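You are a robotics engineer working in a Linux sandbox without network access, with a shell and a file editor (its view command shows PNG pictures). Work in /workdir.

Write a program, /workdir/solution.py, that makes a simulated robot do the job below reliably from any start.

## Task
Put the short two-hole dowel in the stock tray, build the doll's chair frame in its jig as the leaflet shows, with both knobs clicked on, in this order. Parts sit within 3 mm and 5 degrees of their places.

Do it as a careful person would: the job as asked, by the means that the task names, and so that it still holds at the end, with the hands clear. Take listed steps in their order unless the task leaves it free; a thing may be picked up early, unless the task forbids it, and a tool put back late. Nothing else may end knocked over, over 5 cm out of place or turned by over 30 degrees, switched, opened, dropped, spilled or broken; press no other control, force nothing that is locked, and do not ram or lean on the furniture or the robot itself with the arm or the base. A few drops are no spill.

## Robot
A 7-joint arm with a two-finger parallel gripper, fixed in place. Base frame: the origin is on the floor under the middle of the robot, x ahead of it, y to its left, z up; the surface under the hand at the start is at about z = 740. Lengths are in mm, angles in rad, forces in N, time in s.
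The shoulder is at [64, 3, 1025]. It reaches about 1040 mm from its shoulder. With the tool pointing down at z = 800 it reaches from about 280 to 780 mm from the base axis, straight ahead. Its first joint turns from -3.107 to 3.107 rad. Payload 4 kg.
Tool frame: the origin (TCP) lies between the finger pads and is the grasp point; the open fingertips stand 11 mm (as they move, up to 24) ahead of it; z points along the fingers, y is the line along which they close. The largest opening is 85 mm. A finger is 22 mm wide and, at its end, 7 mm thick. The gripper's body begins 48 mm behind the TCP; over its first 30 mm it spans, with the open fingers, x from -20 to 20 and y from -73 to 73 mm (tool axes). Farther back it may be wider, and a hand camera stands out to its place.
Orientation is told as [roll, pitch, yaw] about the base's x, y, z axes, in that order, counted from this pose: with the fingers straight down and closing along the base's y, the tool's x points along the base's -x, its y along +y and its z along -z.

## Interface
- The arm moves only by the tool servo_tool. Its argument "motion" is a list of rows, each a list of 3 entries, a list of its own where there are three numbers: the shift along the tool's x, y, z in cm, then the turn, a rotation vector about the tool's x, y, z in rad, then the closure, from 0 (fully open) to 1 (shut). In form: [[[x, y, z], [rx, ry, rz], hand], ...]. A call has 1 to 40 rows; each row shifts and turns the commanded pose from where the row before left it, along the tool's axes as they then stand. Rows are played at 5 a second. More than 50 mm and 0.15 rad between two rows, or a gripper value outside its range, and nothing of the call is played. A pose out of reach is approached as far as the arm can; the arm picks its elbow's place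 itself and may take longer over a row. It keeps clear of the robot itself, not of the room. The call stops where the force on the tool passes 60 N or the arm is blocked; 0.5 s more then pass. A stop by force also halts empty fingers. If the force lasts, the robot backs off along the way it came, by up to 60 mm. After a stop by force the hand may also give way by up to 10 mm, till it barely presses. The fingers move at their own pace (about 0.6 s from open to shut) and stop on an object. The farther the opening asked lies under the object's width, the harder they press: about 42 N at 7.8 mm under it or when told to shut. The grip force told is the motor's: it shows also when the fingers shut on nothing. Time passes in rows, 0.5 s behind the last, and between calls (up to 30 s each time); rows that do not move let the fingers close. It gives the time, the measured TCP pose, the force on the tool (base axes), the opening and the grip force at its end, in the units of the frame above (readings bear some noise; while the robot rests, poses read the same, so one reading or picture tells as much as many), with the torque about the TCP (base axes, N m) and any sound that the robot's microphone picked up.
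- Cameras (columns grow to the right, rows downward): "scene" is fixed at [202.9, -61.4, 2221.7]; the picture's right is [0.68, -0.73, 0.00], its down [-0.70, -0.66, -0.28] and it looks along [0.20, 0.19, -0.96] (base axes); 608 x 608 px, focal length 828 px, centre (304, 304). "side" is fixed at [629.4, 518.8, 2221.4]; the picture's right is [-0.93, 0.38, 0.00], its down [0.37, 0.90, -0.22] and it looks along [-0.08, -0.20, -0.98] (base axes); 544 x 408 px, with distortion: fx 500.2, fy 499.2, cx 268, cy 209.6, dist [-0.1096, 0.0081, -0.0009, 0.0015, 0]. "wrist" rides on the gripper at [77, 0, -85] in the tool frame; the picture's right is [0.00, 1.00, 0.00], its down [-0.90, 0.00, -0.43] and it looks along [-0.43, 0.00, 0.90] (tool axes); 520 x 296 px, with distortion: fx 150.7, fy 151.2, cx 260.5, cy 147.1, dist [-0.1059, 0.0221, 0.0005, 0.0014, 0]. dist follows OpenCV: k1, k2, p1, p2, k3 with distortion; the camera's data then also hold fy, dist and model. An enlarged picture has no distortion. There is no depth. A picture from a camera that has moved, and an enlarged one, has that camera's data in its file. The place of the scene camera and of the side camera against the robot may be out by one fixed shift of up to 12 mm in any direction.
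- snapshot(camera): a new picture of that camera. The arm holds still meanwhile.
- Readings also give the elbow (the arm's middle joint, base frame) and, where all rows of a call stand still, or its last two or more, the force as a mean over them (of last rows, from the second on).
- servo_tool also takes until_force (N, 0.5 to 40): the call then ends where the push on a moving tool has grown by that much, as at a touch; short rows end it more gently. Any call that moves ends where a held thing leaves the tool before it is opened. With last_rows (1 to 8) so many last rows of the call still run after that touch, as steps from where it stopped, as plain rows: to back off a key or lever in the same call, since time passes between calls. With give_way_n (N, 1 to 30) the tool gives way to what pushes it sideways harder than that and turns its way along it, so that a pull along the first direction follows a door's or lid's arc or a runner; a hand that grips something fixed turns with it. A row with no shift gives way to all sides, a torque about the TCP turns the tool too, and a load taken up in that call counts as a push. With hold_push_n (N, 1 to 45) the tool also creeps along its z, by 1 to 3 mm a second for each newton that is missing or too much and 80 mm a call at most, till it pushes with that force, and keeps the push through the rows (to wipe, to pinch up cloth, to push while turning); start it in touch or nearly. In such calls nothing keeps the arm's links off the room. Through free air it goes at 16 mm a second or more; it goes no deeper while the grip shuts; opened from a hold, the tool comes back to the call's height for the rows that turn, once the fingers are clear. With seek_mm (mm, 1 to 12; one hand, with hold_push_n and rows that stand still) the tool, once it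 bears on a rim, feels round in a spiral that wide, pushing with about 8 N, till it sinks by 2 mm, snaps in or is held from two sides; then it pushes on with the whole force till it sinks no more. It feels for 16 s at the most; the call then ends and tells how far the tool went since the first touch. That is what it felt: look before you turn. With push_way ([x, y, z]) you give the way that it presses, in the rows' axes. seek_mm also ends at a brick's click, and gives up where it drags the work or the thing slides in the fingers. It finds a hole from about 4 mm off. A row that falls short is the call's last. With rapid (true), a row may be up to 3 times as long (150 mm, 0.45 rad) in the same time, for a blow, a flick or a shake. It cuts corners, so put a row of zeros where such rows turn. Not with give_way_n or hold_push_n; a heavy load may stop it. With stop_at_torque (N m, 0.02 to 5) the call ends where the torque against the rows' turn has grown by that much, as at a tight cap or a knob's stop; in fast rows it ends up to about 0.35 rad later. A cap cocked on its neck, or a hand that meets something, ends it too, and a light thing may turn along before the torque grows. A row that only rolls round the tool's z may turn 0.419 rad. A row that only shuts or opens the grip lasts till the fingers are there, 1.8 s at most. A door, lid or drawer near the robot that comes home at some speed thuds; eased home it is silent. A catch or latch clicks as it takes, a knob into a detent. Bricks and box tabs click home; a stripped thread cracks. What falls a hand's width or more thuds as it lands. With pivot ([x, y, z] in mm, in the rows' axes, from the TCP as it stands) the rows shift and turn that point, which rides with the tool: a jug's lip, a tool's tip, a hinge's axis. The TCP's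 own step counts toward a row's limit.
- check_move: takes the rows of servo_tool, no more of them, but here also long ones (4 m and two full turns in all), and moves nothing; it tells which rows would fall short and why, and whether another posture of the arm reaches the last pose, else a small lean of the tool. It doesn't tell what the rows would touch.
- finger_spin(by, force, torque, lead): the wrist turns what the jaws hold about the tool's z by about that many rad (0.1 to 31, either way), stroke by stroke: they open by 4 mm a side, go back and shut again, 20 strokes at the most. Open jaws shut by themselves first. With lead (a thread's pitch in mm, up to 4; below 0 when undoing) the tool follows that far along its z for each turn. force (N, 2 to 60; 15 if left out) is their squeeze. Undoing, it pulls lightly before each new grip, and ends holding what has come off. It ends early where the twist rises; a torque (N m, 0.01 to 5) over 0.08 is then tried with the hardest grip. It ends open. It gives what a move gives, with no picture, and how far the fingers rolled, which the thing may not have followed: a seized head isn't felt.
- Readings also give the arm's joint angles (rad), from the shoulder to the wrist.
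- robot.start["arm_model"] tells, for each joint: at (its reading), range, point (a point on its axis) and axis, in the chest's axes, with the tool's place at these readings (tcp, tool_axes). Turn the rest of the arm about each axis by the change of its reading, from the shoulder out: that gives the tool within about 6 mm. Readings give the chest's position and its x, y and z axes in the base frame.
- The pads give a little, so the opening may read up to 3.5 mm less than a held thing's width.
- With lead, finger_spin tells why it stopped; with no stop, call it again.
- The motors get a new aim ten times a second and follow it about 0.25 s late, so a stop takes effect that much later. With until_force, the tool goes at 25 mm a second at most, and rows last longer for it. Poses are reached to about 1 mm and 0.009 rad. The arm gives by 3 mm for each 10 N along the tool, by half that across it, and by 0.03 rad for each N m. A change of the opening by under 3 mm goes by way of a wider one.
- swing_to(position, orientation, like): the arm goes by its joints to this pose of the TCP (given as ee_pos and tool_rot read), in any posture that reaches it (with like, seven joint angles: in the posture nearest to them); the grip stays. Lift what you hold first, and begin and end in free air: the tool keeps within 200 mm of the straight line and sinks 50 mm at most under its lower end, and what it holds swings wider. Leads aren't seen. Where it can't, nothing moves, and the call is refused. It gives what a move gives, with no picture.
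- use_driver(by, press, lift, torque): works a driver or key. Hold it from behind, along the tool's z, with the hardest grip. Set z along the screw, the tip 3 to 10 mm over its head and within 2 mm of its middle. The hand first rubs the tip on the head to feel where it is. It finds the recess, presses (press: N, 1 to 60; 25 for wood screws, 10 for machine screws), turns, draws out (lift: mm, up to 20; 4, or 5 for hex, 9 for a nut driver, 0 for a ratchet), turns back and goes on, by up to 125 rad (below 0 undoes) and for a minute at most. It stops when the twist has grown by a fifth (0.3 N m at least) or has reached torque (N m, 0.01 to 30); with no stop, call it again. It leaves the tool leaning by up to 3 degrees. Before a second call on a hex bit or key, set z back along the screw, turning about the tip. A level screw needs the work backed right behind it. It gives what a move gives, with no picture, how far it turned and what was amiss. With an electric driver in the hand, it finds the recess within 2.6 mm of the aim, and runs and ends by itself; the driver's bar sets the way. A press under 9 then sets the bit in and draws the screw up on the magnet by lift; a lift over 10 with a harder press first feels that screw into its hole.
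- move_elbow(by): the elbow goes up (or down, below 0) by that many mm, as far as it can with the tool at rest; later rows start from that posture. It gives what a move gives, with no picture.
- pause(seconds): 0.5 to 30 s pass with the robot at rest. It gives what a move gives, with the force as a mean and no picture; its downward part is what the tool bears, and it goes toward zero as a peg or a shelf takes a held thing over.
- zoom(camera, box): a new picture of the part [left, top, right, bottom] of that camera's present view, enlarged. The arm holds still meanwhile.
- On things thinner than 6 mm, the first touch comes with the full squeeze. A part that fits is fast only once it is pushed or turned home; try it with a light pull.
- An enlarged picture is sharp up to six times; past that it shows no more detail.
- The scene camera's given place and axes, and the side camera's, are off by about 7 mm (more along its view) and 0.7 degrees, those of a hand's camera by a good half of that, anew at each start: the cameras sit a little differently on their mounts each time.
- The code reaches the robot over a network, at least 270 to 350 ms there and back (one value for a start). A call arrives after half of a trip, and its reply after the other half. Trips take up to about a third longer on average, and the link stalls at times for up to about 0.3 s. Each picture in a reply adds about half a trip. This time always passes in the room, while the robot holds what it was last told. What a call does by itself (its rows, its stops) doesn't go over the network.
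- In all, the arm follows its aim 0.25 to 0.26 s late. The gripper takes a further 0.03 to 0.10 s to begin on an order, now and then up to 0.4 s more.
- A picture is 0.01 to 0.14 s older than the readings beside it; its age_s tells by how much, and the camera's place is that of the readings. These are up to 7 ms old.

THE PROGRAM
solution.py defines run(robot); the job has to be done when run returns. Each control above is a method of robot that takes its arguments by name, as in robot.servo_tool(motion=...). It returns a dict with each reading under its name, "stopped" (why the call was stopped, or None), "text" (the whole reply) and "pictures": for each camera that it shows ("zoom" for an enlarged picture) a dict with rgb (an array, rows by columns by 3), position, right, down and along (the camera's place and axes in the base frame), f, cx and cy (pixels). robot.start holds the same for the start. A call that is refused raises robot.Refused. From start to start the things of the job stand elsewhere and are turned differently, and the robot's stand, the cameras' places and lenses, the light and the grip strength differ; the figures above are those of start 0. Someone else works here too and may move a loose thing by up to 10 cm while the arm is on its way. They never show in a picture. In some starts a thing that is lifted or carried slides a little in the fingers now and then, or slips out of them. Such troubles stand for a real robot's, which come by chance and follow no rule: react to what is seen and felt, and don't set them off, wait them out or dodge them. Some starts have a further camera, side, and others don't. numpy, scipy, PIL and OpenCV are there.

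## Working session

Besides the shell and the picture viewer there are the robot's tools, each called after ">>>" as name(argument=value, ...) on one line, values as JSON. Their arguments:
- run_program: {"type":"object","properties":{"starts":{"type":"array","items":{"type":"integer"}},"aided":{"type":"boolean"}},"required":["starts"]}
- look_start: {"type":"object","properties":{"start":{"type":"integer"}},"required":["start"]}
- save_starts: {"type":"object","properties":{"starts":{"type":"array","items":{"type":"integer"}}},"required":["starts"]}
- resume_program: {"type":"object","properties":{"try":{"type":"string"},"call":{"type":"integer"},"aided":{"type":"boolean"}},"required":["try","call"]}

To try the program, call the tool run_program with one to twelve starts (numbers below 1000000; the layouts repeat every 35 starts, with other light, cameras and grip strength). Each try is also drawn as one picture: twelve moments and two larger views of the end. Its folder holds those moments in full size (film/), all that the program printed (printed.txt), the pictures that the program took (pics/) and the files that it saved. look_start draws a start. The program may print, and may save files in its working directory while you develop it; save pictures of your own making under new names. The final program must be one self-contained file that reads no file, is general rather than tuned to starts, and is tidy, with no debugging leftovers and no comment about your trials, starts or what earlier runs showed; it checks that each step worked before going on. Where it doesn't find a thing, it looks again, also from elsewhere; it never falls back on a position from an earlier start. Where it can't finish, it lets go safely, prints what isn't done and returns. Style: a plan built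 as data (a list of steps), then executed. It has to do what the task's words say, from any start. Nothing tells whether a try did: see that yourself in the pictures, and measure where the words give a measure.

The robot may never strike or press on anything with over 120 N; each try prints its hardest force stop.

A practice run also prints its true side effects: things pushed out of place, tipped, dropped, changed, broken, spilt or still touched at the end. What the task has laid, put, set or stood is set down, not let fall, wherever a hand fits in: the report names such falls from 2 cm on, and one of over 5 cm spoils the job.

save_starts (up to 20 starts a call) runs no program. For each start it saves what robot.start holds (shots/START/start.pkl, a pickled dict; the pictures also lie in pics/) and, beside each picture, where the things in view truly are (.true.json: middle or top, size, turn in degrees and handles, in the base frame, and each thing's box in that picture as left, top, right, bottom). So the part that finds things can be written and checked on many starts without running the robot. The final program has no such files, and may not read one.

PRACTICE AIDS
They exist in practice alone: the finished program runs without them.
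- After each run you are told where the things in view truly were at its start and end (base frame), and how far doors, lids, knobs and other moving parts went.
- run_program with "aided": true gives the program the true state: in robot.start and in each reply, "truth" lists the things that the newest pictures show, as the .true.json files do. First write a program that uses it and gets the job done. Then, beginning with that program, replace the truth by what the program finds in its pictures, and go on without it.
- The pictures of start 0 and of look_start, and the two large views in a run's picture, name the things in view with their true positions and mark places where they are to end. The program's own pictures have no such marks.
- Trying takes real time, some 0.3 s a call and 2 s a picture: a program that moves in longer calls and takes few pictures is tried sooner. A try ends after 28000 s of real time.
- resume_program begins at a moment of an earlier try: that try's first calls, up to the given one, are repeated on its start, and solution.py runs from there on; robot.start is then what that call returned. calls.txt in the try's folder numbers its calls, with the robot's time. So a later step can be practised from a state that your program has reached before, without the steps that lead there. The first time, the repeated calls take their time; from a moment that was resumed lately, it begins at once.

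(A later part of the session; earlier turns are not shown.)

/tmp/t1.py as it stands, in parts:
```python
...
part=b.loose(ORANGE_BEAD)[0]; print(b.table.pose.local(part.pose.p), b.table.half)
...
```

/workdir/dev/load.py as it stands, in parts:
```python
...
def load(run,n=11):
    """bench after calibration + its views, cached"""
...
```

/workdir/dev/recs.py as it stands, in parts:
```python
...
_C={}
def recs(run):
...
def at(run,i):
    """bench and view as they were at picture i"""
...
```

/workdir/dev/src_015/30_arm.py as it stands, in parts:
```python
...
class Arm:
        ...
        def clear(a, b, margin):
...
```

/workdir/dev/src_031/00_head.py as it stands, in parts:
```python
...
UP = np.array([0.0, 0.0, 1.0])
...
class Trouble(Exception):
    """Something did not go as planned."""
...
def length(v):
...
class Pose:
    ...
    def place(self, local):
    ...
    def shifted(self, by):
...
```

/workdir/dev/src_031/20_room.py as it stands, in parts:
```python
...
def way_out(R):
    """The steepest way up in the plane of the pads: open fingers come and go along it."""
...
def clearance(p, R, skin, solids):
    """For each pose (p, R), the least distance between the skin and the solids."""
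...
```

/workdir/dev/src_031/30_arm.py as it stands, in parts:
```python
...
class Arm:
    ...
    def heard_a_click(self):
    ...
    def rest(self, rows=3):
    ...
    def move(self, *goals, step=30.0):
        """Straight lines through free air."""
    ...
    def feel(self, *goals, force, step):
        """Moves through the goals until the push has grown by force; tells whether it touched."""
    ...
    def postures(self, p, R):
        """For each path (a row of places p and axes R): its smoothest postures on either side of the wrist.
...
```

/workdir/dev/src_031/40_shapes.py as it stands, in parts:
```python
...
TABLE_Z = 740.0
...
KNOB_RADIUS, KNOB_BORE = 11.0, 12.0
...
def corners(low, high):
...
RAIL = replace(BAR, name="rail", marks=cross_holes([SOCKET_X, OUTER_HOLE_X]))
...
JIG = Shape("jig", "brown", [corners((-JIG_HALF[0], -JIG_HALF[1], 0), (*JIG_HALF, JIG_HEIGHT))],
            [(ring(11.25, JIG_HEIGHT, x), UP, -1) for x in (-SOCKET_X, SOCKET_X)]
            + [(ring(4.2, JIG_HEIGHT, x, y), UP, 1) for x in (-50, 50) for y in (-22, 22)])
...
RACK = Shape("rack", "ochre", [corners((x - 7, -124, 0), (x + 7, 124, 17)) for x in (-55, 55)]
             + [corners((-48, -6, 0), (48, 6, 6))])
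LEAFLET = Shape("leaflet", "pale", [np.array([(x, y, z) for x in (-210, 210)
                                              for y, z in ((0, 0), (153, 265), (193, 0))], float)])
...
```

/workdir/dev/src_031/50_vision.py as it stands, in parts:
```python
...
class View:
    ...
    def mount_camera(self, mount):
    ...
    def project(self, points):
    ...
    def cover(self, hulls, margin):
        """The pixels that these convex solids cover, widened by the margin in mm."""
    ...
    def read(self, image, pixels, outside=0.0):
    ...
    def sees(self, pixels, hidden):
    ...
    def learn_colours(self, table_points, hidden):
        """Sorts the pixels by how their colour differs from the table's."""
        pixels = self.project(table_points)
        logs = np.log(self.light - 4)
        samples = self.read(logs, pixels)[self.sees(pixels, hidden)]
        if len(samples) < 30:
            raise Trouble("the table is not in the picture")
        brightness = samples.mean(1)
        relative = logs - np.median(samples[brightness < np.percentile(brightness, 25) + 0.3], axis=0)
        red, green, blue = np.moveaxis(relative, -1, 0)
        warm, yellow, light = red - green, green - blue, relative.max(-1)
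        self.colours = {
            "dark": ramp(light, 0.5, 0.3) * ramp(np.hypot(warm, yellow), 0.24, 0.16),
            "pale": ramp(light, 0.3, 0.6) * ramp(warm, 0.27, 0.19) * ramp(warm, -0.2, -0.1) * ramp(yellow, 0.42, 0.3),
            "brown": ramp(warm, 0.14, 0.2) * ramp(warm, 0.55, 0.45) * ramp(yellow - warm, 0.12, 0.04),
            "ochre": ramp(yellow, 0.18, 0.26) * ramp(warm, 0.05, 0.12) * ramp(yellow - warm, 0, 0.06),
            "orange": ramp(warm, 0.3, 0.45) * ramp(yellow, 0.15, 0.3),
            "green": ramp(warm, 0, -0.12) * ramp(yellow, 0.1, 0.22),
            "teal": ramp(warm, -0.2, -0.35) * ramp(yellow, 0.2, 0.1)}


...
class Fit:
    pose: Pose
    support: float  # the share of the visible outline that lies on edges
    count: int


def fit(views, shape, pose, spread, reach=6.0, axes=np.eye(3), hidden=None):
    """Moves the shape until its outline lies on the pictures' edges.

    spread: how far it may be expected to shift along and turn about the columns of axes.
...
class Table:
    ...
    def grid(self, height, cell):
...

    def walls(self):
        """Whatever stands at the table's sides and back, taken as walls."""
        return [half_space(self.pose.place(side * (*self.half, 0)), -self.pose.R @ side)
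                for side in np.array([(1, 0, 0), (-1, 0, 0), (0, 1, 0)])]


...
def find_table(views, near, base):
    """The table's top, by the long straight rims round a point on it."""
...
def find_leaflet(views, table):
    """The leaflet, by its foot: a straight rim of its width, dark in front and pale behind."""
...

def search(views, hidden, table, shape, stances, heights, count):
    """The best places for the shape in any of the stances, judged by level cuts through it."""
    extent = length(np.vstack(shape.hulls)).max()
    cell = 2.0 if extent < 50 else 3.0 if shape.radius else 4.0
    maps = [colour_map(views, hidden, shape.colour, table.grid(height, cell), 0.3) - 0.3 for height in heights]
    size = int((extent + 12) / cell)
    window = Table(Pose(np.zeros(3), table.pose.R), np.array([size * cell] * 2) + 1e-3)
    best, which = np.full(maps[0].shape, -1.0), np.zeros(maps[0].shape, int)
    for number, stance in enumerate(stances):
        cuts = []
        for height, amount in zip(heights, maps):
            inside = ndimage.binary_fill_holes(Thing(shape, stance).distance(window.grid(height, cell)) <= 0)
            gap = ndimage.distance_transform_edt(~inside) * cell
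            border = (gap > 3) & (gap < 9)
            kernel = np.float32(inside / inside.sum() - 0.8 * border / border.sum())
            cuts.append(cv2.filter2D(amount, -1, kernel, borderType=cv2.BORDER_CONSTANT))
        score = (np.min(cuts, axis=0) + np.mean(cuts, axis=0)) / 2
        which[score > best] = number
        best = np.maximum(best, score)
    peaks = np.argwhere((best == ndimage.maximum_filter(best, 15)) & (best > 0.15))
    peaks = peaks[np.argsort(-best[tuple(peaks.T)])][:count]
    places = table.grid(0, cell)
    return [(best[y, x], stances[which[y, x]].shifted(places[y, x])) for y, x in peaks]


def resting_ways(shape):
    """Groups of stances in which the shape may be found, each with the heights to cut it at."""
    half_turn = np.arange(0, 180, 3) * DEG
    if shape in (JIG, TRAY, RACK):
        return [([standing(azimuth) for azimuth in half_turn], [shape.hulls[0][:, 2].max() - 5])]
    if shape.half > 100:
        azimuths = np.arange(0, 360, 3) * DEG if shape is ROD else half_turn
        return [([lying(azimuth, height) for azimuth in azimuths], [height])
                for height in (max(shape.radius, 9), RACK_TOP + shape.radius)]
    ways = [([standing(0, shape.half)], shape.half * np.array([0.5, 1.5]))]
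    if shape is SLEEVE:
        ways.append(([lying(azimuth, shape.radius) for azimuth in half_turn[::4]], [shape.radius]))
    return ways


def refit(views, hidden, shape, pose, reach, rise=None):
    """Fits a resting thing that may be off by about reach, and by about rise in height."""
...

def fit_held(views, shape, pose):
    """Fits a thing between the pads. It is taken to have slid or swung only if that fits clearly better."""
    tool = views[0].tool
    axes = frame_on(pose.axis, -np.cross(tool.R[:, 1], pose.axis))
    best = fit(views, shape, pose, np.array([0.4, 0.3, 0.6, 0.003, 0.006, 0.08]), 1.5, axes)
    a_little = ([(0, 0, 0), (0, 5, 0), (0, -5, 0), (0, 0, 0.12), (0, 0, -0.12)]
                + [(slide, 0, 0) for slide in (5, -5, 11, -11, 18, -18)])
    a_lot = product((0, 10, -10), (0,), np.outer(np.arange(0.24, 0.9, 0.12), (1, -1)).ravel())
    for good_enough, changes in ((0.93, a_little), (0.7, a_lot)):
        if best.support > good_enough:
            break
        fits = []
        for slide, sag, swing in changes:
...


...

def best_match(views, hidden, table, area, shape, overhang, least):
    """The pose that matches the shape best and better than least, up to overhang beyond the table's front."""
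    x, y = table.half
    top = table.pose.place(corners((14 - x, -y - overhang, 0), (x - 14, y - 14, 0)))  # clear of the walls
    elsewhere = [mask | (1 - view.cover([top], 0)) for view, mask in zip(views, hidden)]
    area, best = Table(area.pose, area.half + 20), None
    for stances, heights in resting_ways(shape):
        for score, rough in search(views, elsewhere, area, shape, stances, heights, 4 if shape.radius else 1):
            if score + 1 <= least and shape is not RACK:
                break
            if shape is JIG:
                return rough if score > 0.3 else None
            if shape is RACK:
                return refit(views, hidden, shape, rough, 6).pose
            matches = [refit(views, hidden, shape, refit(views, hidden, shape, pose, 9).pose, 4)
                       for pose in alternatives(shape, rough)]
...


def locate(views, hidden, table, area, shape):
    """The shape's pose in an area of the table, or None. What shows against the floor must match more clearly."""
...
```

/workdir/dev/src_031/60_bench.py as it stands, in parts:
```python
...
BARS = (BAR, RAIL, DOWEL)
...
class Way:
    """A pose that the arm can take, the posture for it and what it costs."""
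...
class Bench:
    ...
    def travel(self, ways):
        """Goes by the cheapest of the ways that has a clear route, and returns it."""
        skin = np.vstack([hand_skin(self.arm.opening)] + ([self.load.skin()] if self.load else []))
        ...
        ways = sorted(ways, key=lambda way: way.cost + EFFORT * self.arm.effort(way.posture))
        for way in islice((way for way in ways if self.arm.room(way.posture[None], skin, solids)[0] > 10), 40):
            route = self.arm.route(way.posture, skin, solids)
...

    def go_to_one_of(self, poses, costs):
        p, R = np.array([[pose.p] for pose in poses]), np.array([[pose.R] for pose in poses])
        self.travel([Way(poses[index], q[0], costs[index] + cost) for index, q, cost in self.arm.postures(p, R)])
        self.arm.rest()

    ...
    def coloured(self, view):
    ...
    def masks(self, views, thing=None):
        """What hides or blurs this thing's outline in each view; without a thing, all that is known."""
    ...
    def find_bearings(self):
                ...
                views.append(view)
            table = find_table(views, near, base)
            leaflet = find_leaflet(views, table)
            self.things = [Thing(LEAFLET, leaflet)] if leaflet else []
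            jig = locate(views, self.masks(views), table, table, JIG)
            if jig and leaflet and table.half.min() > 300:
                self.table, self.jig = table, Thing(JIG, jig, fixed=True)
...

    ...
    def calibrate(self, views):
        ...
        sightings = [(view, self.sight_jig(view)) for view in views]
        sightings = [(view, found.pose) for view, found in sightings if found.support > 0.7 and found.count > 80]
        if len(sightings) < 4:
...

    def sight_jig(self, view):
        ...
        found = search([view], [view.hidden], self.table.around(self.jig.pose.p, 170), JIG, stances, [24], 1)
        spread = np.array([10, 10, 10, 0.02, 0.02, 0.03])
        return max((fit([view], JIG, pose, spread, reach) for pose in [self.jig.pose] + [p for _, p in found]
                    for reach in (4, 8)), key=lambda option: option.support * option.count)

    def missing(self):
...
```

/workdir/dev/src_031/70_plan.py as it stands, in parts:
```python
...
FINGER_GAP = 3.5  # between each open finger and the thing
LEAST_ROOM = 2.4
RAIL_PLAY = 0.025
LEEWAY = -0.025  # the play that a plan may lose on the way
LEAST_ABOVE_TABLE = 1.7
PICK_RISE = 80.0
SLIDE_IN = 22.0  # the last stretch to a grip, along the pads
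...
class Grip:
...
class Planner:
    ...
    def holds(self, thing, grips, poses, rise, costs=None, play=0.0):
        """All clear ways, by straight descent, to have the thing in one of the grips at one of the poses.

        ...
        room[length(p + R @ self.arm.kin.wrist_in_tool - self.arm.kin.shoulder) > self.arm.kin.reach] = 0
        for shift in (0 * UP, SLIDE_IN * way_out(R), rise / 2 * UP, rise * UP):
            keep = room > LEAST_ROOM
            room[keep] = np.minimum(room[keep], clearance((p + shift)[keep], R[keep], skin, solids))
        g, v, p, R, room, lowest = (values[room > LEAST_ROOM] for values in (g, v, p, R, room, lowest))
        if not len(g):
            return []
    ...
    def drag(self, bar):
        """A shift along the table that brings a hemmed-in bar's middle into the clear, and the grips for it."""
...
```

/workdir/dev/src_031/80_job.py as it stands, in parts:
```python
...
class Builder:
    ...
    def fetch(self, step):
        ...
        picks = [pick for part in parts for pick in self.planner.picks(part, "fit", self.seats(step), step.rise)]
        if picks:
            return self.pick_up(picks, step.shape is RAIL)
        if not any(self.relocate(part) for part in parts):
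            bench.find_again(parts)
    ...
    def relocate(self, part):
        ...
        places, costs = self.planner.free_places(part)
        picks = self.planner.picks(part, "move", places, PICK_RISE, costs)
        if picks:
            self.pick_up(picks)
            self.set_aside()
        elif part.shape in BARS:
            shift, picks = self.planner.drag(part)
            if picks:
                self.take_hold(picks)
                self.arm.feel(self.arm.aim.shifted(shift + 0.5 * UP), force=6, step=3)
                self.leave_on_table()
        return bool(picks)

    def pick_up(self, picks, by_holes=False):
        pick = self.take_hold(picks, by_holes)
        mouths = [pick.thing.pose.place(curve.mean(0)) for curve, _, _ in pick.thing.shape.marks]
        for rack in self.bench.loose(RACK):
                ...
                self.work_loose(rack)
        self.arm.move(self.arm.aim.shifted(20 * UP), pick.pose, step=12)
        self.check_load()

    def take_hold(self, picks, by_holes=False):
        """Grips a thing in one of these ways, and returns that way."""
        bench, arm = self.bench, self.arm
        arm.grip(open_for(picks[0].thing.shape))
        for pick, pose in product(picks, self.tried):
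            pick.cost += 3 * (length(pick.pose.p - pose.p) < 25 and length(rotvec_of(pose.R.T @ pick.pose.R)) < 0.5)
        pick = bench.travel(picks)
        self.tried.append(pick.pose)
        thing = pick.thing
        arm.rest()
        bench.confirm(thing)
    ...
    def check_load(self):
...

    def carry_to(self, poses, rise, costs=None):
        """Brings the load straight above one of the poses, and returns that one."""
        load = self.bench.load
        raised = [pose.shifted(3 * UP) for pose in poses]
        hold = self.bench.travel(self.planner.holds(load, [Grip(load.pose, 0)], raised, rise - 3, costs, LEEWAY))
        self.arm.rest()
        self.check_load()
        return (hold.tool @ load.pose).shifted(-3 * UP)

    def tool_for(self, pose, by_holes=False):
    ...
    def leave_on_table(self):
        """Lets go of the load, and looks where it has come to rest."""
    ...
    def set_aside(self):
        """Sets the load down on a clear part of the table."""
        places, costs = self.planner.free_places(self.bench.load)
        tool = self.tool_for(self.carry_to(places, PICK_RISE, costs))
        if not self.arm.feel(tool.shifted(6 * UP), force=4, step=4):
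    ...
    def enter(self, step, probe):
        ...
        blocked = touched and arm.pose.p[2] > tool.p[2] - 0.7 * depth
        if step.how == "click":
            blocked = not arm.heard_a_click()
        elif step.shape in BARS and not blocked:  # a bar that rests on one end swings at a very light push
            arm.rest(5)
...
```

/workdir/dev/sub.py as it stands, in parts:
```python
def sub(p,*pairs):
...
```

```bash
cd /workdir && cat > dev/harvest.py <<'EOF'
"""collect pixel samples per class from the survey pictures of recorded runs -> /tmp/harvest.pkl"""
exec(open('/workdir/dev/recs.py').read())
OUT=pickle.load(open('/tmp/harvest.pkl','rb')) if os.path.exists('/tmp/harvest.pkl') else {}
for run in sys.argv[1:]:
    R=recs(run)[1]
    src=run if run!='031_start226' else '022_start16'
    n=next(i for i,r in enumerate(recs(src)[1]) if len(r[2]['things'])>2); b,_=at(src,n)
    if src!=run: b.eye.mount=at(run,0)[0].eye.mount; n=11
    views=[]
    for i in range(n):
        v=at(run,i)[1]; v.mount_camera(b.eye.mount)
        cov={id(t):v.cover([t.pose.place(h) for h in t.shape.hulls],0) for t in b.things}
        allc=v.cover([t.pose.place(h) for t in b.things for h in t.shape.hulls],6)
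        S={}
        x,y=b.table.half
        top=v.cover([b.table.pose.place(corners((30-x,30-y,0),(x-30,y-30,0)))],0)
        S['table']=v.light[(top>0)&(allc==0)&(v.hidden==0)][::7]
        for t in b.things:
            m=cv2.erode(cov[id(t)],np.ones((3,3),np.uint8))
            for o in b.things:
                if o is not t and (t.shape is RACK or o.shape is not RACK): m=m&~cov[id(o)]&1
            k={'dowel':'bar','rail':'bar','rail or dowel':'bar'}.get(t.shape.name,t.shape.name)
            px=v.light[(m>0)&(v.hidden==0)]
            if len(px)>3000: px=px[::len(px)//1500]
            S[k]=np.vstack([S[k],px]) if k in S else px
        try: b.coloured(v)
        except Trouble: pass
        pixels=v.project(b.table.grid(0,6)); hid=v.hidden|v.cover([t.pose.place(h) for t in b.things if t.shape in (JIG,LEAFLET) for h in t.shape.hulls],2.)
        s=v.read(np.log(v.light-4),pixels)[v.sees(pixels,hid)]; br=s.mean(1)
        S['ref']=np.median(s[br<np.percentile(br,25)+.3],axis=0)
        views.append(S)
    OUT[run]=views; _C.clear()
pickle.dump(OUT,open('/tmp/harvest.pkl','wb'))
EOF
timeout 570 python dev/harvest.py $(ls runs | grep -E "^(026|027|028|029|031)_") ; cat > /tmp/t3.py <<'EOF'
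import pickle,numpy as np
np.set_printoptions(precision=2,suppress=True,linewidth=200)
H=pickle.load(open('/tmp/harvest.pkl','rb'))
def f(px,ref):
    r=np.log(px-4)-ref; return np.column_stack([r[:,0]-r[:,1],r[:,1]-r[:,2],r.max(1)])
rows=[]
for run,V in H.items():
    V=V[5:]
    line='%s ref %s'%(run[4:].replace('start',''),np.exp(np.median([S['ref'] for S in V],0)).round().astype(int))
    key=0
    for k in ('bar','knob','sleeve','jig','rack','leaflet'):
        m=np.median(np.vstack([f(S[k],S['ref']) for S in V]),0); line+=' %s %d %d %d'%(k[:3],*(m*100)); key=key or m[0]
    rows.append((key,line))
for k,l in sorted(rows)[::3]+sorted(rows)[-4:]: print(l)
EOF
python /tmp/t3.py
```

```text
222 ref [90 89 86] bar 7 16 95 kno 13 18 91 sle 6 11 87 jig 27 22 56 rac 20 28 66 lea 1 2 101
225 ref [81 82 85] bar 9 16 96 kno 13 19 90 sle 5 10 89 jig 27 23 56 rac 21 29 56 lea 2 3 102
17 ref [86 87 88] bar 10 16 101 kno 14 19 91 sle 6 10 84 jig 27 23 56 rac 22 29 66 lea 1 2 102
221 ref [75 73 71] bar 11 18 102 kno 14 19 89 sle 5 9 92 jig 28 23 58 rac 21 31 68 lea 1 2 106
10 ref [67 66 64] bar 11 18 102 kno 15 20 90 sle 7 11 89 jig 27 22 57 rac 22 29 50 lea 1 1 112
214 ref [74 76 75] bar 11 18 102 kno 14 19 85 sle 7 11 87 jig 27 22 59 rac 21 29 59 lea 3 3 107
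26 ref [81 83 84] bar 11 18 96 kno 13 18 86 sle 5 9 90 jig 28 23 56 rac 21 31 67 lea 2 2 109
15 ref [73 73 73] bar 11 17 106 kno 14 19 94 sle 6 10 95 jig 27 22 58 rac 20 28 27 lea 1 3 113
13 ref [82 79 76] bar 12 18 93 kno 13 19 87 sle 5 10 88 jig 27 22 55 rac 21 30 60 lea 0 2 110
34 ref [86 90 91] bar 12 16 96 kno 14 18 84 sle 9 12 69 jig 30 25 45 rac 20 28 80 lea 4 3 91
211 ref [74 75 74] bar 12 17 103 kno 14 19 93 sle 6 10 91 jig 28 23 55 rac 21 29 60 lea 2 2 111
31 ref [68 70 73] bar 12 17 108 kno 14 19 84 sle 6 11 91 jig 28 23 57 rac 22 29 67 lea 2 5 113
11 ref [70 70 69] bar 12 18 103 kno 14 19 93 sle 6 9 97 jig 28 23 57 rac 22 31 62 lea 2 2 109
12 ref [67 69 66] bar 12 18 101 kno 14 18 92 sle 6 9 94 jig 28 24 54 rac 21 30 60 lea 2 2 113
213 ref [64 68 69] bar 12 18 106 kno 14 19 87 sle 6 9 94 jig 27 22 53 rac 21 30 66 lea 2 2 112
216 ref [76 76 75] bar 12 18 99 kno 13 18 90 sle 6 10 87 jig 28 23 54 rac 21 31 47 lea 1 3 118
219 ref [70 75 77] bar 13 18 101 kno 14 19 94 sle 7 10 91 jig 27 23 55 rac 22 30 55 lea 3 3 109
223 ref [74 71 68] bar 12 19 99 kno 14 19 85 sle 6 11 87 jig 28 24 57 rac 22 30 61 lea 1 2 109
32 ref [70 73 73] bar 12 18 99 kno 14 19 90 sle 6 10 91 jig 27 23 49 rac 21 30 59 lea 3 2 106
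219 ref [70 75 77] bar 13 18 101 kno 14 19 94 sle 7 10 91 jig 27 23 55 rac 22 30 55 lea 3 3 109
27 ref [77 78 78] bar 13 19 101 kno 14 19 91 sle 6 9 94 jig 27 23 56 rac 21 30 54 lea 2 2 115
```

```bash
cd /workdir && cat > /tmp/t4.py <<'EOF'
exec(open('/workdir/dev/recs.py').read())
H=pickle.load(open('/tmp/harvest.pkl','rb'))
def f(px,ref):
    r=np.log(px-4)-ref; return np.column_stack([r[:,0]-r[:,1],r[:,1]-r[:,2],r.max(1)])
print(len(H))
for i,S in enumerate(H['031_start226']):
    print(i,np.exp(S['ref']).round(),{k[:3]:(np.median(f(S[k],S['ref']),0)*100).round().tolist() for k in ('table','bar','jig','leaflet') if len(S[k])})
run='031_start226'; st,R,S=recs(run)
sc=st['pictures']['scene']; near=sc['position']+sc['along']*(TABLE_Z-sc['position'][2])/sc['along'][2]; print(near)
for i in (0,1):
    v=at(run,i)[1]; pixels=v.project(Table(Pose(near,np.eye(3)),np.array([220,220])).grid(0,10))
    s=v.read(np.log(v.light-4),pixels)[v.sees(pixels,v.hidden)]; br=s.mean(1); print(len(s),np.exp(np.percentile(br,[5,15,25,50,75])),np.exp(np.median(s[br<np.percentile(br,25)+.3],axis=0)))
# spread per view over all runs
for k in ('table','bar','rod','knob','sleeve','jig','rack','tray','orange bead','green bead','leaflet'):
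    for name,sel in (('first',slice(0,2)),('jig',slice(2,5)),('table',slice(5,11))):
        M=np.array([np.median(f(S[k],S['ref']),0) for V in H.values() for S in V[sel] if len(S[k])>60])
        if len(M): print('%-12s %-6s n%3d'%(k,name,len(M)),*[(100*np.percentile(M[:,c],[0,3,50,97,100])).round().astype(int) for c in range(3)])
EOF
python /tmp/t4.py
```

```text
50
0 [58. 56. 54.] {'tab': [1.0, -0.0, 1.0], 'bar': [12.0, 17.0, 114.0], 'jig': [27.0, 23.0, 62.0], 'lea': [1.0, 2.0, 139.0]}
1 [63. 60. 58.] {'tab': [1.0, -0.0, 3.0], 'bar': [11.0, 17.0, 114.0], 'jig': [27.0, 23.0, 62.0], 'lea': [1.0, 1.0, 134.0]}
2 [70. 65. 62.] {'tab': [-1.0, -2.0, 3.0], 'bar': [6.0, 11.0, 103.0], 'jig': [26.0, 23.0, 26.0]}
3 [81. 77. 74.] {'tab': [-1.0, -1.0, 5.0], 'bar': [12.0, 18.0, 96.0]}
4 [87. 83. 80.] {'tab': [0.0, 0.0, 3.0], 'bar': [2.0, 11.0, 107.0]}
5 [68. 65. 63.] {'tab': [-0.0, -0.0, -0.0], 'bar': [12.0, 16.0, 25.0], 'jig': [23.0, 20.0, -39.0], 'lea': [1.0, 4.0, 115.0]}
6 [84. 81. 78.] {'tab': [0.0, 0.0, 1.0], 'bar': [14.0, 9.0, -92.0], 'jig': [29.0, 27.0, -22.0], 'lea': [4.0, 7.0, 87.0]}
7 [86. 83. 80.] {'tab': [2.0, -0.0, 3.0], 'bar': [12.0, 18.0, 102.0], 'jig': [29.0, 22.0, 64.0]}
8 [56. 53. 51.] {'tab': [-0.0, -0.0, 2.0], 'bar': [13.0, 18.0, 106.0], 'jig': [25.0, 21.0, 61.0], 'lea': [1.0, 2.0, 140.0]}
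9 [61. 59. 57.] {'tab': [0.0, -0.0, 3.0], 'bar': [13.0, 19.0, 96.0], 'lea': [2.0, 3.0, 132.0]}
10 [77. 73. 69.] {'tab': [-0.0, -1.0, 7.0], 'bar': [6.0, 11.0, 111.0], 'jig': [27.0, 24.0, 53.0], 'lea': [-1.0, 0.0, 117.0]}
[ 357.37 -170.79  740.  ]
1184 [35.43 43.61 47.9  60.24 74.87] [47.29 52.23 50.04]
1751 [36.99 45.28 52.16 67.13 83.49] [50.42 56.   53.34]
table        first  n100 [0 0 1 2 3] [-2 -1  0  0  0] [ 1  1  2  7 12]
table        jig    n150 [-1  0  1  8 11] [-2 -1  0  1  1] [ 0  0  2  9 42]
table        table  n300 [-1 -1  0  3  5] [-2 -1  0  0  1] [-2 -1  2  8 14]
bar          first  n100 [-3  3 11 14 16] [ 5 11 16 18 19] [ 94 100 108 115 121]
bar          jig    n107 [ 2  4 14 19 23] [ 6 11 19 22 24] [ 14  25  89 127 131]
bar          table  n206 [-2  3 12 15 16] [ 9 11 18 20 22] [ 31  88 102 115 117]
rod          first  n100 [-3  4 11 14 15] [ 6 12 16 17 18] [ 94  97 106 115 129]
rod          jig    n 32 [ 4  6 15 20 26] [ 9  9 19 22 22] [ 14  19  54 100 110]
rod          table  n204 [-2  4 13 16 18] [ 6 12 18 21 22] [ 22  81 100 112 121]
knob         first  n 85 [ 9 12 14 15 15] [15 15 17 19 19] [ 52  72  88 101 106]
knob         jig    n 80 [-3  5 16 24 24] [ 3 15 19 22 24] [ 16  28  85 103 106]
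knob         table  n204 [ 3 11 14 16 18] [13 16 19 21 21] [ 51  67  91 103 108]
sleeve       first  n 97 [ 2  3  6  8 10] [ 5  6  9 12 14] [ 78  81  95 108 112]
sleeve       jig    n114 [-4  1  8 14 19] [-4 -1 10 14 15] [ 39  55  90 122 133]
sleeve       table  n206 [ 1  3  7  9 12] [ 1  6 11 14 15] [ 47  57  87 109 116]
jig          first  n100 [26 26 28 29 32] [20 21 23 24 25] [53 53 60 65 67]
jig          jig    n148 [25 26 29 36 39] [18 20 23 27 29] [26 51 59 69 94]
jig          table  n226 [21 24 28 32 35] [13 18 24 29 37] [-66 -27  55  66  71]
rack         first  n100 [15 19 22 24 24] [23 24 29 32 32] [23 30 59 79 82]
rack         jig    n 43 [17 21 26 29 31] [29 30 36 42 43] [-55 -50   0  80  93]
rack         table  n204 [19 19 22 26 27] [23 27 31 35 40] [-40  11  54  77  85]
tray         first  n100 [-60 -59 -55 -49 -48] [-6 -5 -4 -3 -3] [15 17 27 41 47]
tray         jig    n111 [-61 -60 -52 -39 -18] [-6 -5 -4 -1  3] [-59 -33  24  38  48]
tray         table  n161 [-68 -67 -53 -39 -36] [-6 -6 -4 -2  2] [-54 -29  23  40  46]
orange bead  first  n 85 [47 48 51 54 56] [31 34 40 44 47] [42 46 57 70 77]
orange bead  jig    n 86 [49 52 57 64 67] [44 45 51 57 58] [26 36 65 86 93]
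orange bead  table  n201 [46 51 54 59 61] [35 39 47 53 55] [19 37 59 74 82]
green bead   first  n 79 [-21 -21 -20 -18 -17] [27 29 31 34 36] [14 16 29 42 45]
green bead   jig    n103 [-25 -24 -21 -16 -13] [32 34 37 40 41] [-17  -1  24  51  56]
green bead   table  n204 [-24 -23 -21 -18 -13] [23 32 35 38 39] [-24   4  27  45  54]
leaflet      first  n 97 [-4 -3  2  5  8] [-5 -2  2  5  5] [ 96 103 115 134 139]
leaflet      jig    n101 [-4  0  4 10 13] [-5 -4  2  6  7] [ 83  90 112 133 136]
leaflet      table  n267 [-4 -2  2  5  7] [-10  -2   3   6   7] [ -2  82 112 133 142]
```

```bash
cd /workdir && for r in runs/031_*; do n=$(grep -c REFUSED $r/log.txt); [ $n -gt 0 ] && echo "== $r $n" && grep -A1 REFUSED $r/log.txt | grep -v "^--" | sed 's/swing_to it found no way there; nothing moved//; s/ F \[.*//; s/  */ /g' | cut -c1-170 | head -12; done 2>&1 | head -80; python - <<'EOF'
import cv2,pickle,numpy as np
st=pickle.load(open('/workdir/runs/031_start225/rec.pkl','rb'))[0]
ims=[]
for c,p in st['pictures'].items():
    if c=='wrist': continue
    im=p['rgb'].copy()
    for P in ([62.6,420.6,916.5],[-28.8,404.4,928.9],[62.6,420.6,740]):
        d=np.array(P)-p['position']; u=(int(p['cx']+p['f']*d@p['right']/(d@p['along'])),int(p['cy']+p['f']*d@p['down']/(d@p['along']))); cv2.circle(im,u,4,(255,0,0),-1)
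    ims.append(cv2.resize(im,(int(im.shape[1]*700/im.shape[0]),700)))
cv2.imwrite('/tmp/a.png',np.hstack(ims)[...,::-1])
EOF
```

```text
== runs/031_start221 2
 185.3 #75 REFUSED from [-0.03, 0.54, 0.0, 0.62, -0.29, 1.15, -0.88] to [-0.07, 0.41, 0.0, 1.15, 0.56, -0.11, -0.73] [ 847.1 -34.4 1446.4]
 188.5 #76 . swing_to 0 [ 850.3 -58.4 1373.1]
 838.3 #342 REFUSED from [0.57, 0.82, -0.01, 1.17, 1.26, 0.26, 1.72] to [0.83, 0.35, 0.0, 1.95, 2.09, -0.58, 1.6] [300.6 479. 975. ]
 840.9 #343 . swing_to 0 [ 600.7 521.4 1036.1]
== runs/031_start222 10
 908.3 #356 REFUSED from [0.17, 1.24, 0.88, 0.31, -1.38, 1.23, 1.66] to [0.69, 0.7, 0.19, 1.1, -1.4, 0.25, 0.92] [ 752.3 530.3 1193.4]
 912.8 #357 . swing_to 0 [ 901. 363.5 1120.4]
 915.7 #358 REFUSED from [0.67, 0.7, 0.16, 1.1, -1.38, 0.24, 0.92] to [1.2, 0.15, -0.5, 1.88, -1.41, -0.72, 0.18] [ 201. 581.2 1221.1]
 918.4 #359 . swing_to 0 [ 481.3 630.7 1213.2]
 997.4 #374 REFUSED from [1.29, 0.71, 0.0, 1.37, 0.09, 1.13, 0.11] to [1.8, 0.53, 0.0, 1.72, 0.69, 0.85, -1.72] [ 90.4 523.7 922.3]
1001.5 #375 . swing_to 0 [169.9 509.5 898.5]
1001.5 #375 REFUSED from [1.55, 0.62, 0.0, 1.54, 0.39, 0.99, -0.8] to [1.8, 0.53, 0.0, 1.72, 0.69, 0.85, -1.72] [ 90.4 523.7 922.3]
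1004.3 #376 . swing_to 0 [134.3 516.5 909.5]
1004.3 #376 REFUSED from [1.67, 0.58, -0.0, 1.63, 0.54, 0.92, -1.26] to [1.8, 0.53, 0.0, 1.72, 0.69, 0.85, -1.72] [ 90.4 523.7 922.3]
1004.3 #376 REFUSED from [1.67, 0.58, -0.0, 1.63, 0.54, 0.92, -1.26] to [1.73, 0.55, -0.0, 1.67, 0.61, 0.89, -1.49] [113. 520.5 915.5]
1004.3 #376 REFUSED from [1.67, 0.58, -0.0, 1.63, 0.54, 0.92, -1.26] to [1.71, 0.4, 0.0, 1.96, 0.78, 0.6, -1.54] [115.4 491.1 922.3]
1012.2 #377 . swing_to 0 [130. 507. 917.4]
== runs/031_start224 2
 204.5 #76 REFUSED from [-0.86, 0.9, 0.04, 1.1, -0.18, 1.35, -0.57] to [-1.3, 0.91, -0.5, 1.47, -0.79, 1.49, 2.26] [ 492.2 -202.1 1008.3]
 214.7 #77 . swing_to 0 [ 474.1 -273. 890.4]
 283.3 #107 REFUSED from [-0.88, 0.13, -0.01, 1.62, 0.75, -0.08, -0.36] to [-0.8, 0.03, 0.0, 2.0, 1.94, -1.47, -0.5] [ 457.4 4.3 1191.9]
 287.6 #108 . swing_to 0 [ 590.6 -273.8 1320.4]
== runs/031_start225 12
1028.8 #399 REFUSED from [0.87, 0.7, -0.07, 1.37, -0.46, 1.31, 2.12] to [2.16, 0.33, 0.0, 2.04, 0.74, 0.81, -1.91] [-28.8 404.4 928.9]
1040.9 #400 . swing_to 0 [106. 414.5 895.7]
1040.9 #400 REFUSED from [1.5, 0.52, -0.05, 1.7, 0.15, 1.06, 0.1] to [2.16, 0.33, 0.0, 2.04, 0.74, 0.81, -1.91] [-28.8 404.4 928.9]
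1040.9 #400 REFUSED from [1.5, 0.52, -0.05, 1.7, 0.15, 1.06, 0.1] to [1.83, 0.42, -0.03, 1.87, 0.45, 0.94, -0.9] [ 50.3 410. 909. ]
1044.1 #401 . swing_to 0 [ 79.9 411.2 901.6]
1044.1 #401 REFUSED from [1.65, 0.47, -0.06, 1.78, 0.31, 1.01, -0.4] to [1.83, 0.42, -0.03, 1.87, 0.45, 0.94, -0.9] [ 50.3 410. 909. ]
1044.1 #401 REFUSED from [1.65, 0.47, -0.06, 1.78, 0.31, 1.01, -0.4] to [2.25, 0.2, 0.0, 1.93, 0.61, 1.05, -1.79] [ -52.8 380.4 1004.1]
1044.1 #401 REFUSED from [1.65, 0.47, -0.06, 1.78, 0.31, 1.01, -0.4] to [1.95, 0.33, -0.03, 1.86, 0.46, 1.03, -1.1] [ 11.4 400.1 952.5]
1044.1 #401 REFUSED from [1.65, 0.47, -0.06, 1.78, 0.31, 1.01, -0.4] to [1.8, 0.4, -0.05, 1.82, 0.38, 1.02, -0.75] [ 44.9 406.6 927. ]
1044.1 #401 REFUSED from [1.65, 0.47, -0.06, 1.78, 0.31, 1.01, -0.4] to [1.73, 0.44, -0.05, 1.8, 0.34, 1.01, -0.58] [ 62. 408.9 914.3]
1044.1 #401 REFUSED from [1.65, 0.47, -0.06, 1.78, 0.31, 1.01, -0.4] to [1.84, 0.32, 0.0, 1.79, 0.29, 0.92, -1.21] [ 9.6 442.8 964.5]
1044.1 #401 REFUSED from [1.65, 0.47, -0.06, 1.78, 0.31, 1.01, -0.4] to [1.74, 0.39, -0.03, 1.79, 0.3, 0.96, -0.81] [ 45.4 429.2 931.8]
== runs/031_start227 1
 205.8 #75 REFUSED from [-0.06, 0.22, 0.01, 1.44, 0.48, -0.02, -0.67] to [-0.09, 0.07, 0.0, 1.91, 1.49, -1.21, -0.58] [ 510.8 250.8 1294.4]
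 209.6 #76 . swing_to 0 [ 705.9 98.4 1391.9]
== runs/031_start228 1
 219.5 #78 REFUSED from [-1.01, 0.18, 0.0, 1.55, 0.74, -0.16, -0.54] to [-1.1, 0.09, 0.0, 1.88, 1.9, -1.47, -0.55] [ 465. -148.2 1218.1]
 223.8 #79 . swing_to 0 [ 535.9 -392.1 1351.3]
== runs/031_start230 1
 605.5 #234 REFUSED from [0.62, 1.11, -0.08, 1.08, -0.34, 1.78, 2.7] to [0.95, 0.38, 0.5, 1.62, 0.6, 1.34, -2.14] [ 495.6 46.8 1073.1]
 624.4 #235 . swing_to 0 [421.8 199.1 918.5]
```

View /tmp/a.png

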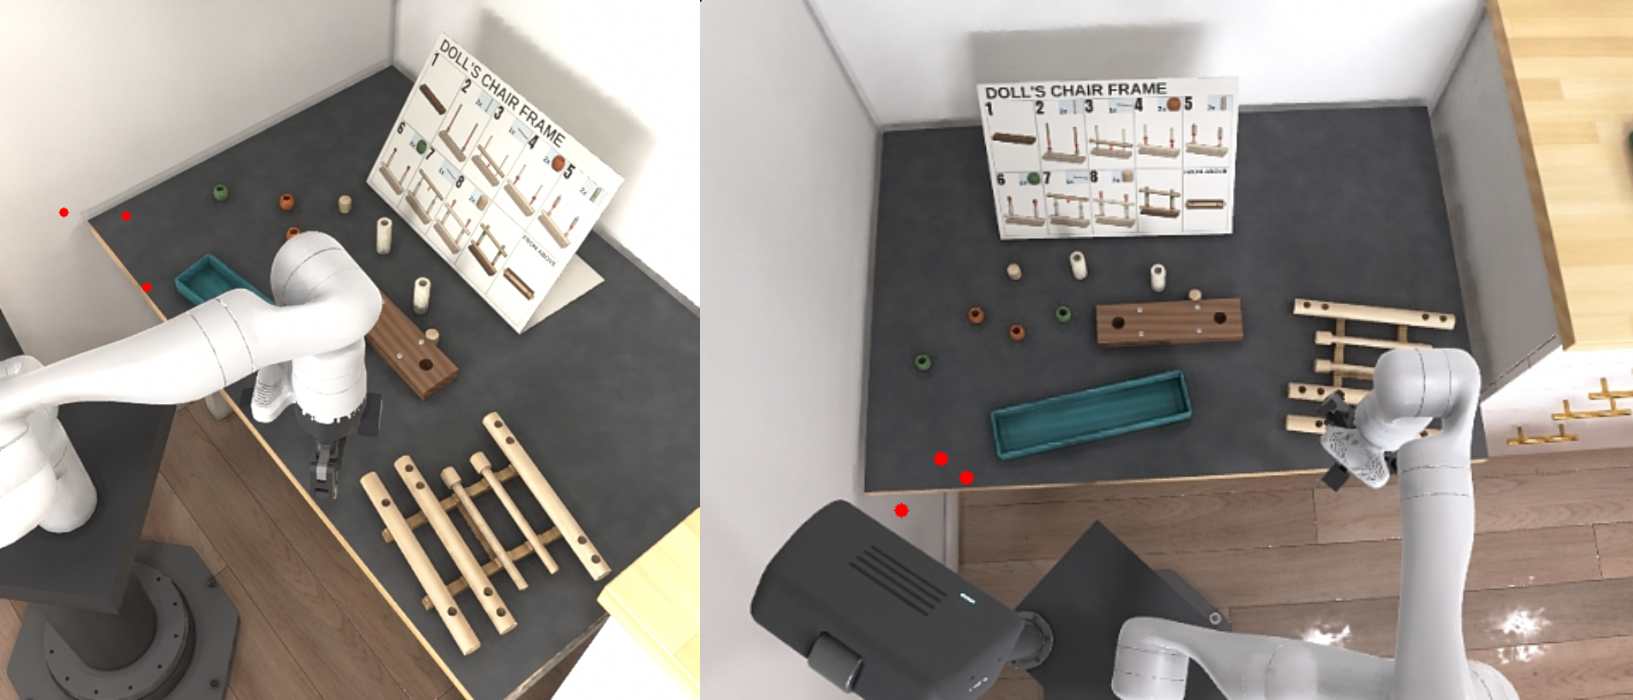

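```bash
cd /workdir && cat > /tmp/e3.py <<'EOF'
exec(open('/workdir/dev/sub.py').read())
sub('50_vision.py',
('''        samples = self.read(logs, pixels)[self.sees(pixels, hidden)]
        if len(samples) < 30:
''','''        samples = self.read(logs, pixels)[self.sees(pixels, hidden)]
        samples = samples[length(np.diff(samples)) < 0.22]  # the table is grey
        if len(samples) < 30:
'''),
('''def fit_held(views''','''def fit_jig(view, poses):
    """The jig's best fit to one view from any of these rough poses, whatever the camera's error."""
    spread = np.array([10, 10, 10, 0.02, 0.02, 0.03])
    return max((fit([view], JIG, pose, spread, reach) for pose in poses for reach in (4, 8, 14)),
               key=lambda option: option.support * option.count)


def fit_held(views'''),
('''        for score, rough in search(views, elsewhere, area, shape, stances, heights, 4 if shape.radius else 1):
            if score + 1 <= least and shape is not RACK:
                break
            if shape is JIG:
                return rough if score > 0.3 else None
            if shape is RACK:
                return refit(views, hidden, shape, rough, 6).pose
''','''        for score, rough in search(views, elsewhere, area, shape, stances, heights):
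            if shape is RACK:  # what lies on it hides too much of it to judge the match
                return refit(views, hidden, shape, rough, 6).pose
            if score + 1 <= least:
                break
'''),
('def search(views, hidden, table, shape, stances, heights, count):','def search(views, hidden, table, shape, stances, heights, count=4):'),
('''    x, y = table.half
    top = table.pose.place(corners((14 - x, -y - overhang, 0), (x - 14, y - 14, 0)))  # clear of the walls
    elsewhere = [mask | (1 - view.cover([top], 0)) for view, mask in zip(views, hidden)]
    area, best = Table(area.pose, area.half + 20), None
''','''    elsewhere = [mask | table.off_top(view, overhang) for view, mask in zip(views, hidden)]
    area, best = Table(area.pose, area.half + 20), None
'''),
('''    def walls(self):''','''    def off_top(self, view, overhang=0):
        """The pixels that show the walls, or what is more than overhang in front of the table."""
        x, y = self.half
        return 1 - view.cover([self.pose.place(corners((14 - x, -y - overhang, 0), (x - 14, y - 14, 0)))], 0)

    def walls(self):'''),
('''def best_match(''','''def find_jig(views, hidden, table):
    """The jig's rough pose: the first of the places with its colour where its outline fits too, or None."""
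    elsewhere = [mask | table.off_top(view) for view, mask in zip(views, hidden)]
    for _, rough in search(views, elsewhere, table, JIG, *resting_ways(JIG)[0]):
        if any(fit_jig(view, [rough]).clear for view in views):
            return rough
    return None


def best_match('''),
('''    support: float  # the share of the visible outline that lies on edges
    count: int
''','''    support: float  # the share of the visible outline that lies on edges
    count: int

    @property
    def clear(self):
        return self.support > 0.7 and self.count > 80
'''))
sub('60_bench.py',
('''            table = find_table(views, near, base)
            leaflet = find_leaflet(views, table)
''','''            table = find_table(views, near, base)
            for view in views:
                view.learn_colours(table.grid(0, 6), view.hidden)
            leaflet = find_leaflet(views, table)
'''),
('locate(views, self.masks(views), table, table, JIG)','find_jig(views, self.masks(views), table)'),
('if found.support > 0.7 and found.count > 80]','if found.clear]'),
('''        spread = np.array([10, 10, 10, 0.02, 0.02, 0.03])
        return max((fit([view], JIG, pose, spread, reach) for pose in [self.jig.pose] + [p for _, p in found]
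                    for reach in (4, 8)), key=lambda option: option.support * option.count)
''','''        return fit_jig(view, [self.jig.pose] + [pose for _, pose in found])
'''),
('''        """Goes by the cheapest of the ways that has a clear route, and returns it."""''',
 '''        """Goes by the cheapest of the ways that has a clear route, and returns it; None if there is none."""'''),
('''[0] > 10), 40):''','''[0] > 7), 40):'''),
('''                return way
        raise Trouble("there is no clear way to go")
''','''                return way
        return None
'''),
('''        self.travel([Way(poses[index], q[0], costs[index] + cost) for index, q, cost in self.arm.postures(p, R)])
''','''        ways = [Way(poses[index], q[0], costs[index] + cost) for index, q, cost in self.arm.postures(p, R)]
        if not self.travel(ways):
            raise Trouble("there is no clear way to go")
'''))
sub('70_plan.py',
('''LEAST_ROOM = 2.4
''','''LEAST_ROOM = 2.4
LEAST_ROOM_ABOVE = 12.0  # where the arm swings in
'''),
('''        for shift in (0 * UP, SLIDE_IN * way_out(R), rise / 2 * UP, rise * UP):
            keep = room > LEAST_ROOM
            room[keep] = np.minimum(room[keep], clearance((p + shift)[keep], R[keep], skin, solids))
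        g, v, p, R, room, lowest = (values[room > LEAST_ROOM] for values in (g, v, p, R, room, lowest))
''','''        keep = room > 0
        for shift, least in ((0 * UP, LEAST_ROOM), (SLIDE_IN * way_out(R), LEAST_ROOM),
                             (rise / 2 * UP, LEAST_ROOM), (rise * UP, LEAST_ROOM_ABOVE)):
            here = clearance((p + shift)[keep], R[keep], skin, solids)
            room[keep] = np.minimum(room[keep], here)
            keep[keep] = here > least
        g, v, p, R, room, lowest = (values[keep] for values in (g, v, p, R, room, lowest))
'''))
sub('80_job.py',
('''        if picks:
            return self.pick_up(picks, step.shape is RAIL)
''','''        if self.pick_up(picks, step.shape is RAIL):
            return
'''),
('''        picks = self.planner.picks(part, "move", places, PICK_RISE, costs)
        if picks:
            self.pick_up(picks)
            self.set_aside()
        elif part.shape in BARS:
            shift, picks = self.planner.drag(part)
            if picks:
                self.take_hold(picks)
                self.arm.feel(self.arm.aim.shifted(shift + 0.5 * UP), force=6, step=3)
                self.leave_on_table()
        return bool(picks)

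    def pick_up(self, picks, by_holes=False):
        pick = self.take_hold(picks, by_holes)
''','''        if self.pick_up(self.planner.picks(part, "move", places, PICK_RISE, costs)):
            self.set_aside()
            return True
        shift, picks = self.planner.drag(part) if part.shape in BARS else (None, [])
        if self.take_hold(picks):
            self.arm.feel(self.arm.aim.shifted(shift + 0.5 * UP), force=6, step=3)
            self.leave_on_table()
            return True
        return False

    def pick_up(self, picks, by_holes=False):
        """Lifts a thing in one of these ways; tells whether the arm could get to any of them."""
        pick = self.take_hold(picks, by_holes)
        if not pick:
            return False
'''),
('''        self.arm.move(self.arm.aim.shifted(20 * UP), pick.pose, step=12)
        self.check_load()
''','''        self.arm.move(self.arm.aim.shifted(20 * UP), pick.pose, step=12)
        self.check_load()
        return True
'''),
('''        """Grips a thing in one of these ways, and returns that way."""
        bench, arm = self.bench, self.arm
''','''        """Grips a thing in one of these ways, and returns that way; None if the arm cannot get to any."""
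        bench, arm = self.bench, self.arm
        if not picks:
            return None
'''),
('''        pick = bench.travel(picks)
''','''        pick = bench.travel(picks)
        if not pick:
            return None
'''),
('''    def carry_to(self, poses, rise, costs=None):
        """Brings the load straight above one of the poses, and returns that one."""
        load = self.bench.load
        raised = [pose.shifted(3 * UP) for pose in poses]
        hold = self.bench.travel(self.planner.holds(load, [Grip(load.pose, 0)], raised, rise - 3, costs, LEEWAY))
        self.arm.rest()
        self.check_load()
        return (hold.tool @ load.pose).shifted(-3 * UP)
''','''    def carry_to(self, poses, rise, costs=None, gaps=(3,)):
        """Brings the load straight above a pose that it can get to within one of the gaps, and returns that pose."""
        load = self.bench.load
        for gap in gaps:
            raised = [pose.shifted(gap * UP) for pose in poses]
            hold = self.bench.travel(self.planner.holds(load, [Grip(load.pose, 0)], raised, rise - gap, costs, LEEWAY))
            if hold:
                self.arm.rest()
                self.check_load()
                return (hold.tool @ load.pose).shifted(-gap * UP)
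        raise Trouble("there is no clear way for the %s" % load.shape.name)
'''),
('self.carry_to(places, PICK_RISE, costs))','self.carry_to(places, PICK_RISE, costs, gaps=(3, 9, 16)))'),
('''        if step.how == "click":
            blocked = not arm.heard_a_click()
''','''        if step.how == "click":  # a knob that is well on its tip can be pressed home afterwards
            blocked = not arm.heard_a_click() and arm.pose.p[2] > tool.p[2] - 0.6 * KNOB_BORE
'''))
EOF
python /tmp/e3.py && awk 'length>120{print FILENAME": "FNR}' src/*.py; sh dev/build.sh; cat dev/dry.py; python /tmp/t1.py
```

```text
2113 solution.py
"""kinematic dry run: python dev/dry.py RUN... (env SEED to shuffle things)"""
exec(open('/workdir/dev/recs.py').read())
class Sim:
    class Refused(Exception): pass
    def __init__(s,st,r): s.start=st; s.r=dict(r); s.kin=Kinematics(st); s.q=np.array(r['joint angles']); s.P=pose_of(r); s.w=85; s.B=None; s.n=0
    def rep(s,stop=None):
        return {'ee_pos':s.P.p,'tool_rot':Rotation.from_matrix(s.P.R@DOWNWARD).as_euler('xyz'),'joint angles':s.q,'grip_width':s.w,'ft_force':[0,0,0],'stopped':stop,'heard':'snap'}
    def ik(s,P):
        q=s.q.copy()
        for _ in range(12):
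            Q=q+np.vstack([np.zeros(7),1e-4*np.eye(7)]); p,R,_e=s.kin.forward(Q)
            E=np.hstack([P.p-p,200*Rotation.from_matrix(P.R@R.transpose(0,2,1)).as_rotvec()]); 
            if length(E[0])<.2: s.q=q; return True
            J=(E[0]-E[1:]).T/1e-4; q=q+J.T@np.linalg.solve(J@J.T+25*np.eye(6),E[0]); q=np.clip(q,s.kin.limits[:,0],s.kin.limits[:,1])
        return False
    def servo_tool(s,motion,until_force=None):
        b=s.B.bench
        for sh,sw,c in motion:
            P=s.P@Pose(10*np.array(sh,float),turn(sw))
            if until_force and b.load and P.p[2]<s.P.p[2]-.5:
                L=P@b.load.pose; low=min(L.place(h)[:,2].min() for h in b.load.shape.hulls)
                if low<(s.floor if s.B.engaged else b.table.pose.p[2])-.5: return s.rep('touch')
            if not s.ik(P): print('   SHORT',P.p); return s.rep('short')
            s.P=P; s.w=max(85*(1-c),s.hw if c>1-s.hw/85 else 0)
        return s.rep()
    def swing_to(s,position,like,orientation):
        s.q=np.array(like); s.P=pose_of({'ee_pos':position,'tool_rot':orientation}); s.ik(s.P); s.n+=1; return s.rep()
def desc(h):
    G=h.grip.pose;return f"lean {np.degrees(np.arctan2(G.axis[0],-G.axis[2])):.0f} roll {np.degrees(np.arcsin(G.R[1,0])):.0f} p{G.p.round()} tilt {np.degrees(np.arccos(min(1,-h.tool.R[2,2]))):.0f} yroll {np.degrees(np.arcsin(h.tool.R[2,1])):.0f} cost {h.cost:.1f}"
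def dry(run,seed=0,verbose=False):
    st,R,_=recs(run); i=11; b0,_v=at(run,i); rng=np.random.default_rng(seed)
    sim=Sim(st,R[10][0]); B=Builder(sim); sim.B=B; b=B.bench; sim.hw=0
    b.things,b.table,b.jig,b.headroom=b0.things,b0.table,b0.jig,795; b.eye.mount=b0.eye.mount; b.arm._note(sim.rep()); b.arm._take_aim()
    b.confirm=lambda t:None; b.seen_to_be_gone=lambda t:False; b.seen_in_place=lambda t,*a:t.pose; b.search_for=lambda *a:None; b.tell_bars_apart=lambda:None; B.work_loose=lambda r:print('   work loose')
    def find_again(ts):
        for t in ts:
            if t not in b.things: b.things.append(t); print('   left at',b.table.pose.local(t.pose.p).round())
    b.find_again=find_again
    def see(step,part):
        for sd in (-1,1): B.tips[sd]=b.jig.pose.place((sd*SOCKET_X,0,TIP_HEIGHT))
    B.see_tips=see; B.measure_load=lambda:None
    th=B.take_hold
    def take(picks,*a):
        sim.hw=2*picks[0].thing.shape.radius; p=th(picks,*a)
        b.load.pose=Pose(rng.normal(0,.4,3),np.eye(3))@b.load.pose.swung(b.load.pose.p,rng.normal(0,.01,3))
        if verbose or p.cost>7: print('  ',p.thing.shape.name,len(picks),desc(p))
        return p
    B.take_hold=take
    ea=b.arm.edge_away
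    def edge(sk,so):
        p=b.arm.aim.p; r=b.arm.room(b.arm.q[None],sk,so); ea(sk,so); print('   edge',b.load and b.load.shape.name,r,(b.arm.aim.p-p).round(),b.arm.room(b.arm.q[None],sk,so))
    b.arm.edge_away=edge
    print(run,[s.name for s in b.missing()]); t0=time.time()
    try:
        for s in PLAN:
            sim.floor=b.table.pose.p[2]+s.foot; B.carry_out(s)
    except Trouble as e: print('  FAILED',e)
    print('   cpu %.0f swings %d'%(time.time()-t0,sim.n),flush=True); return B
if __name__=='__main__' and sys.argv[0].endswith('dry.py'):
    ATTEMPTS=4
    for run in sys.argv[1:]: dry(run,int(os.environ.get('SEED',0)),os.environ.get('V'))
[-297.06 -263.73   11.  ] [522.5 340. ]
```

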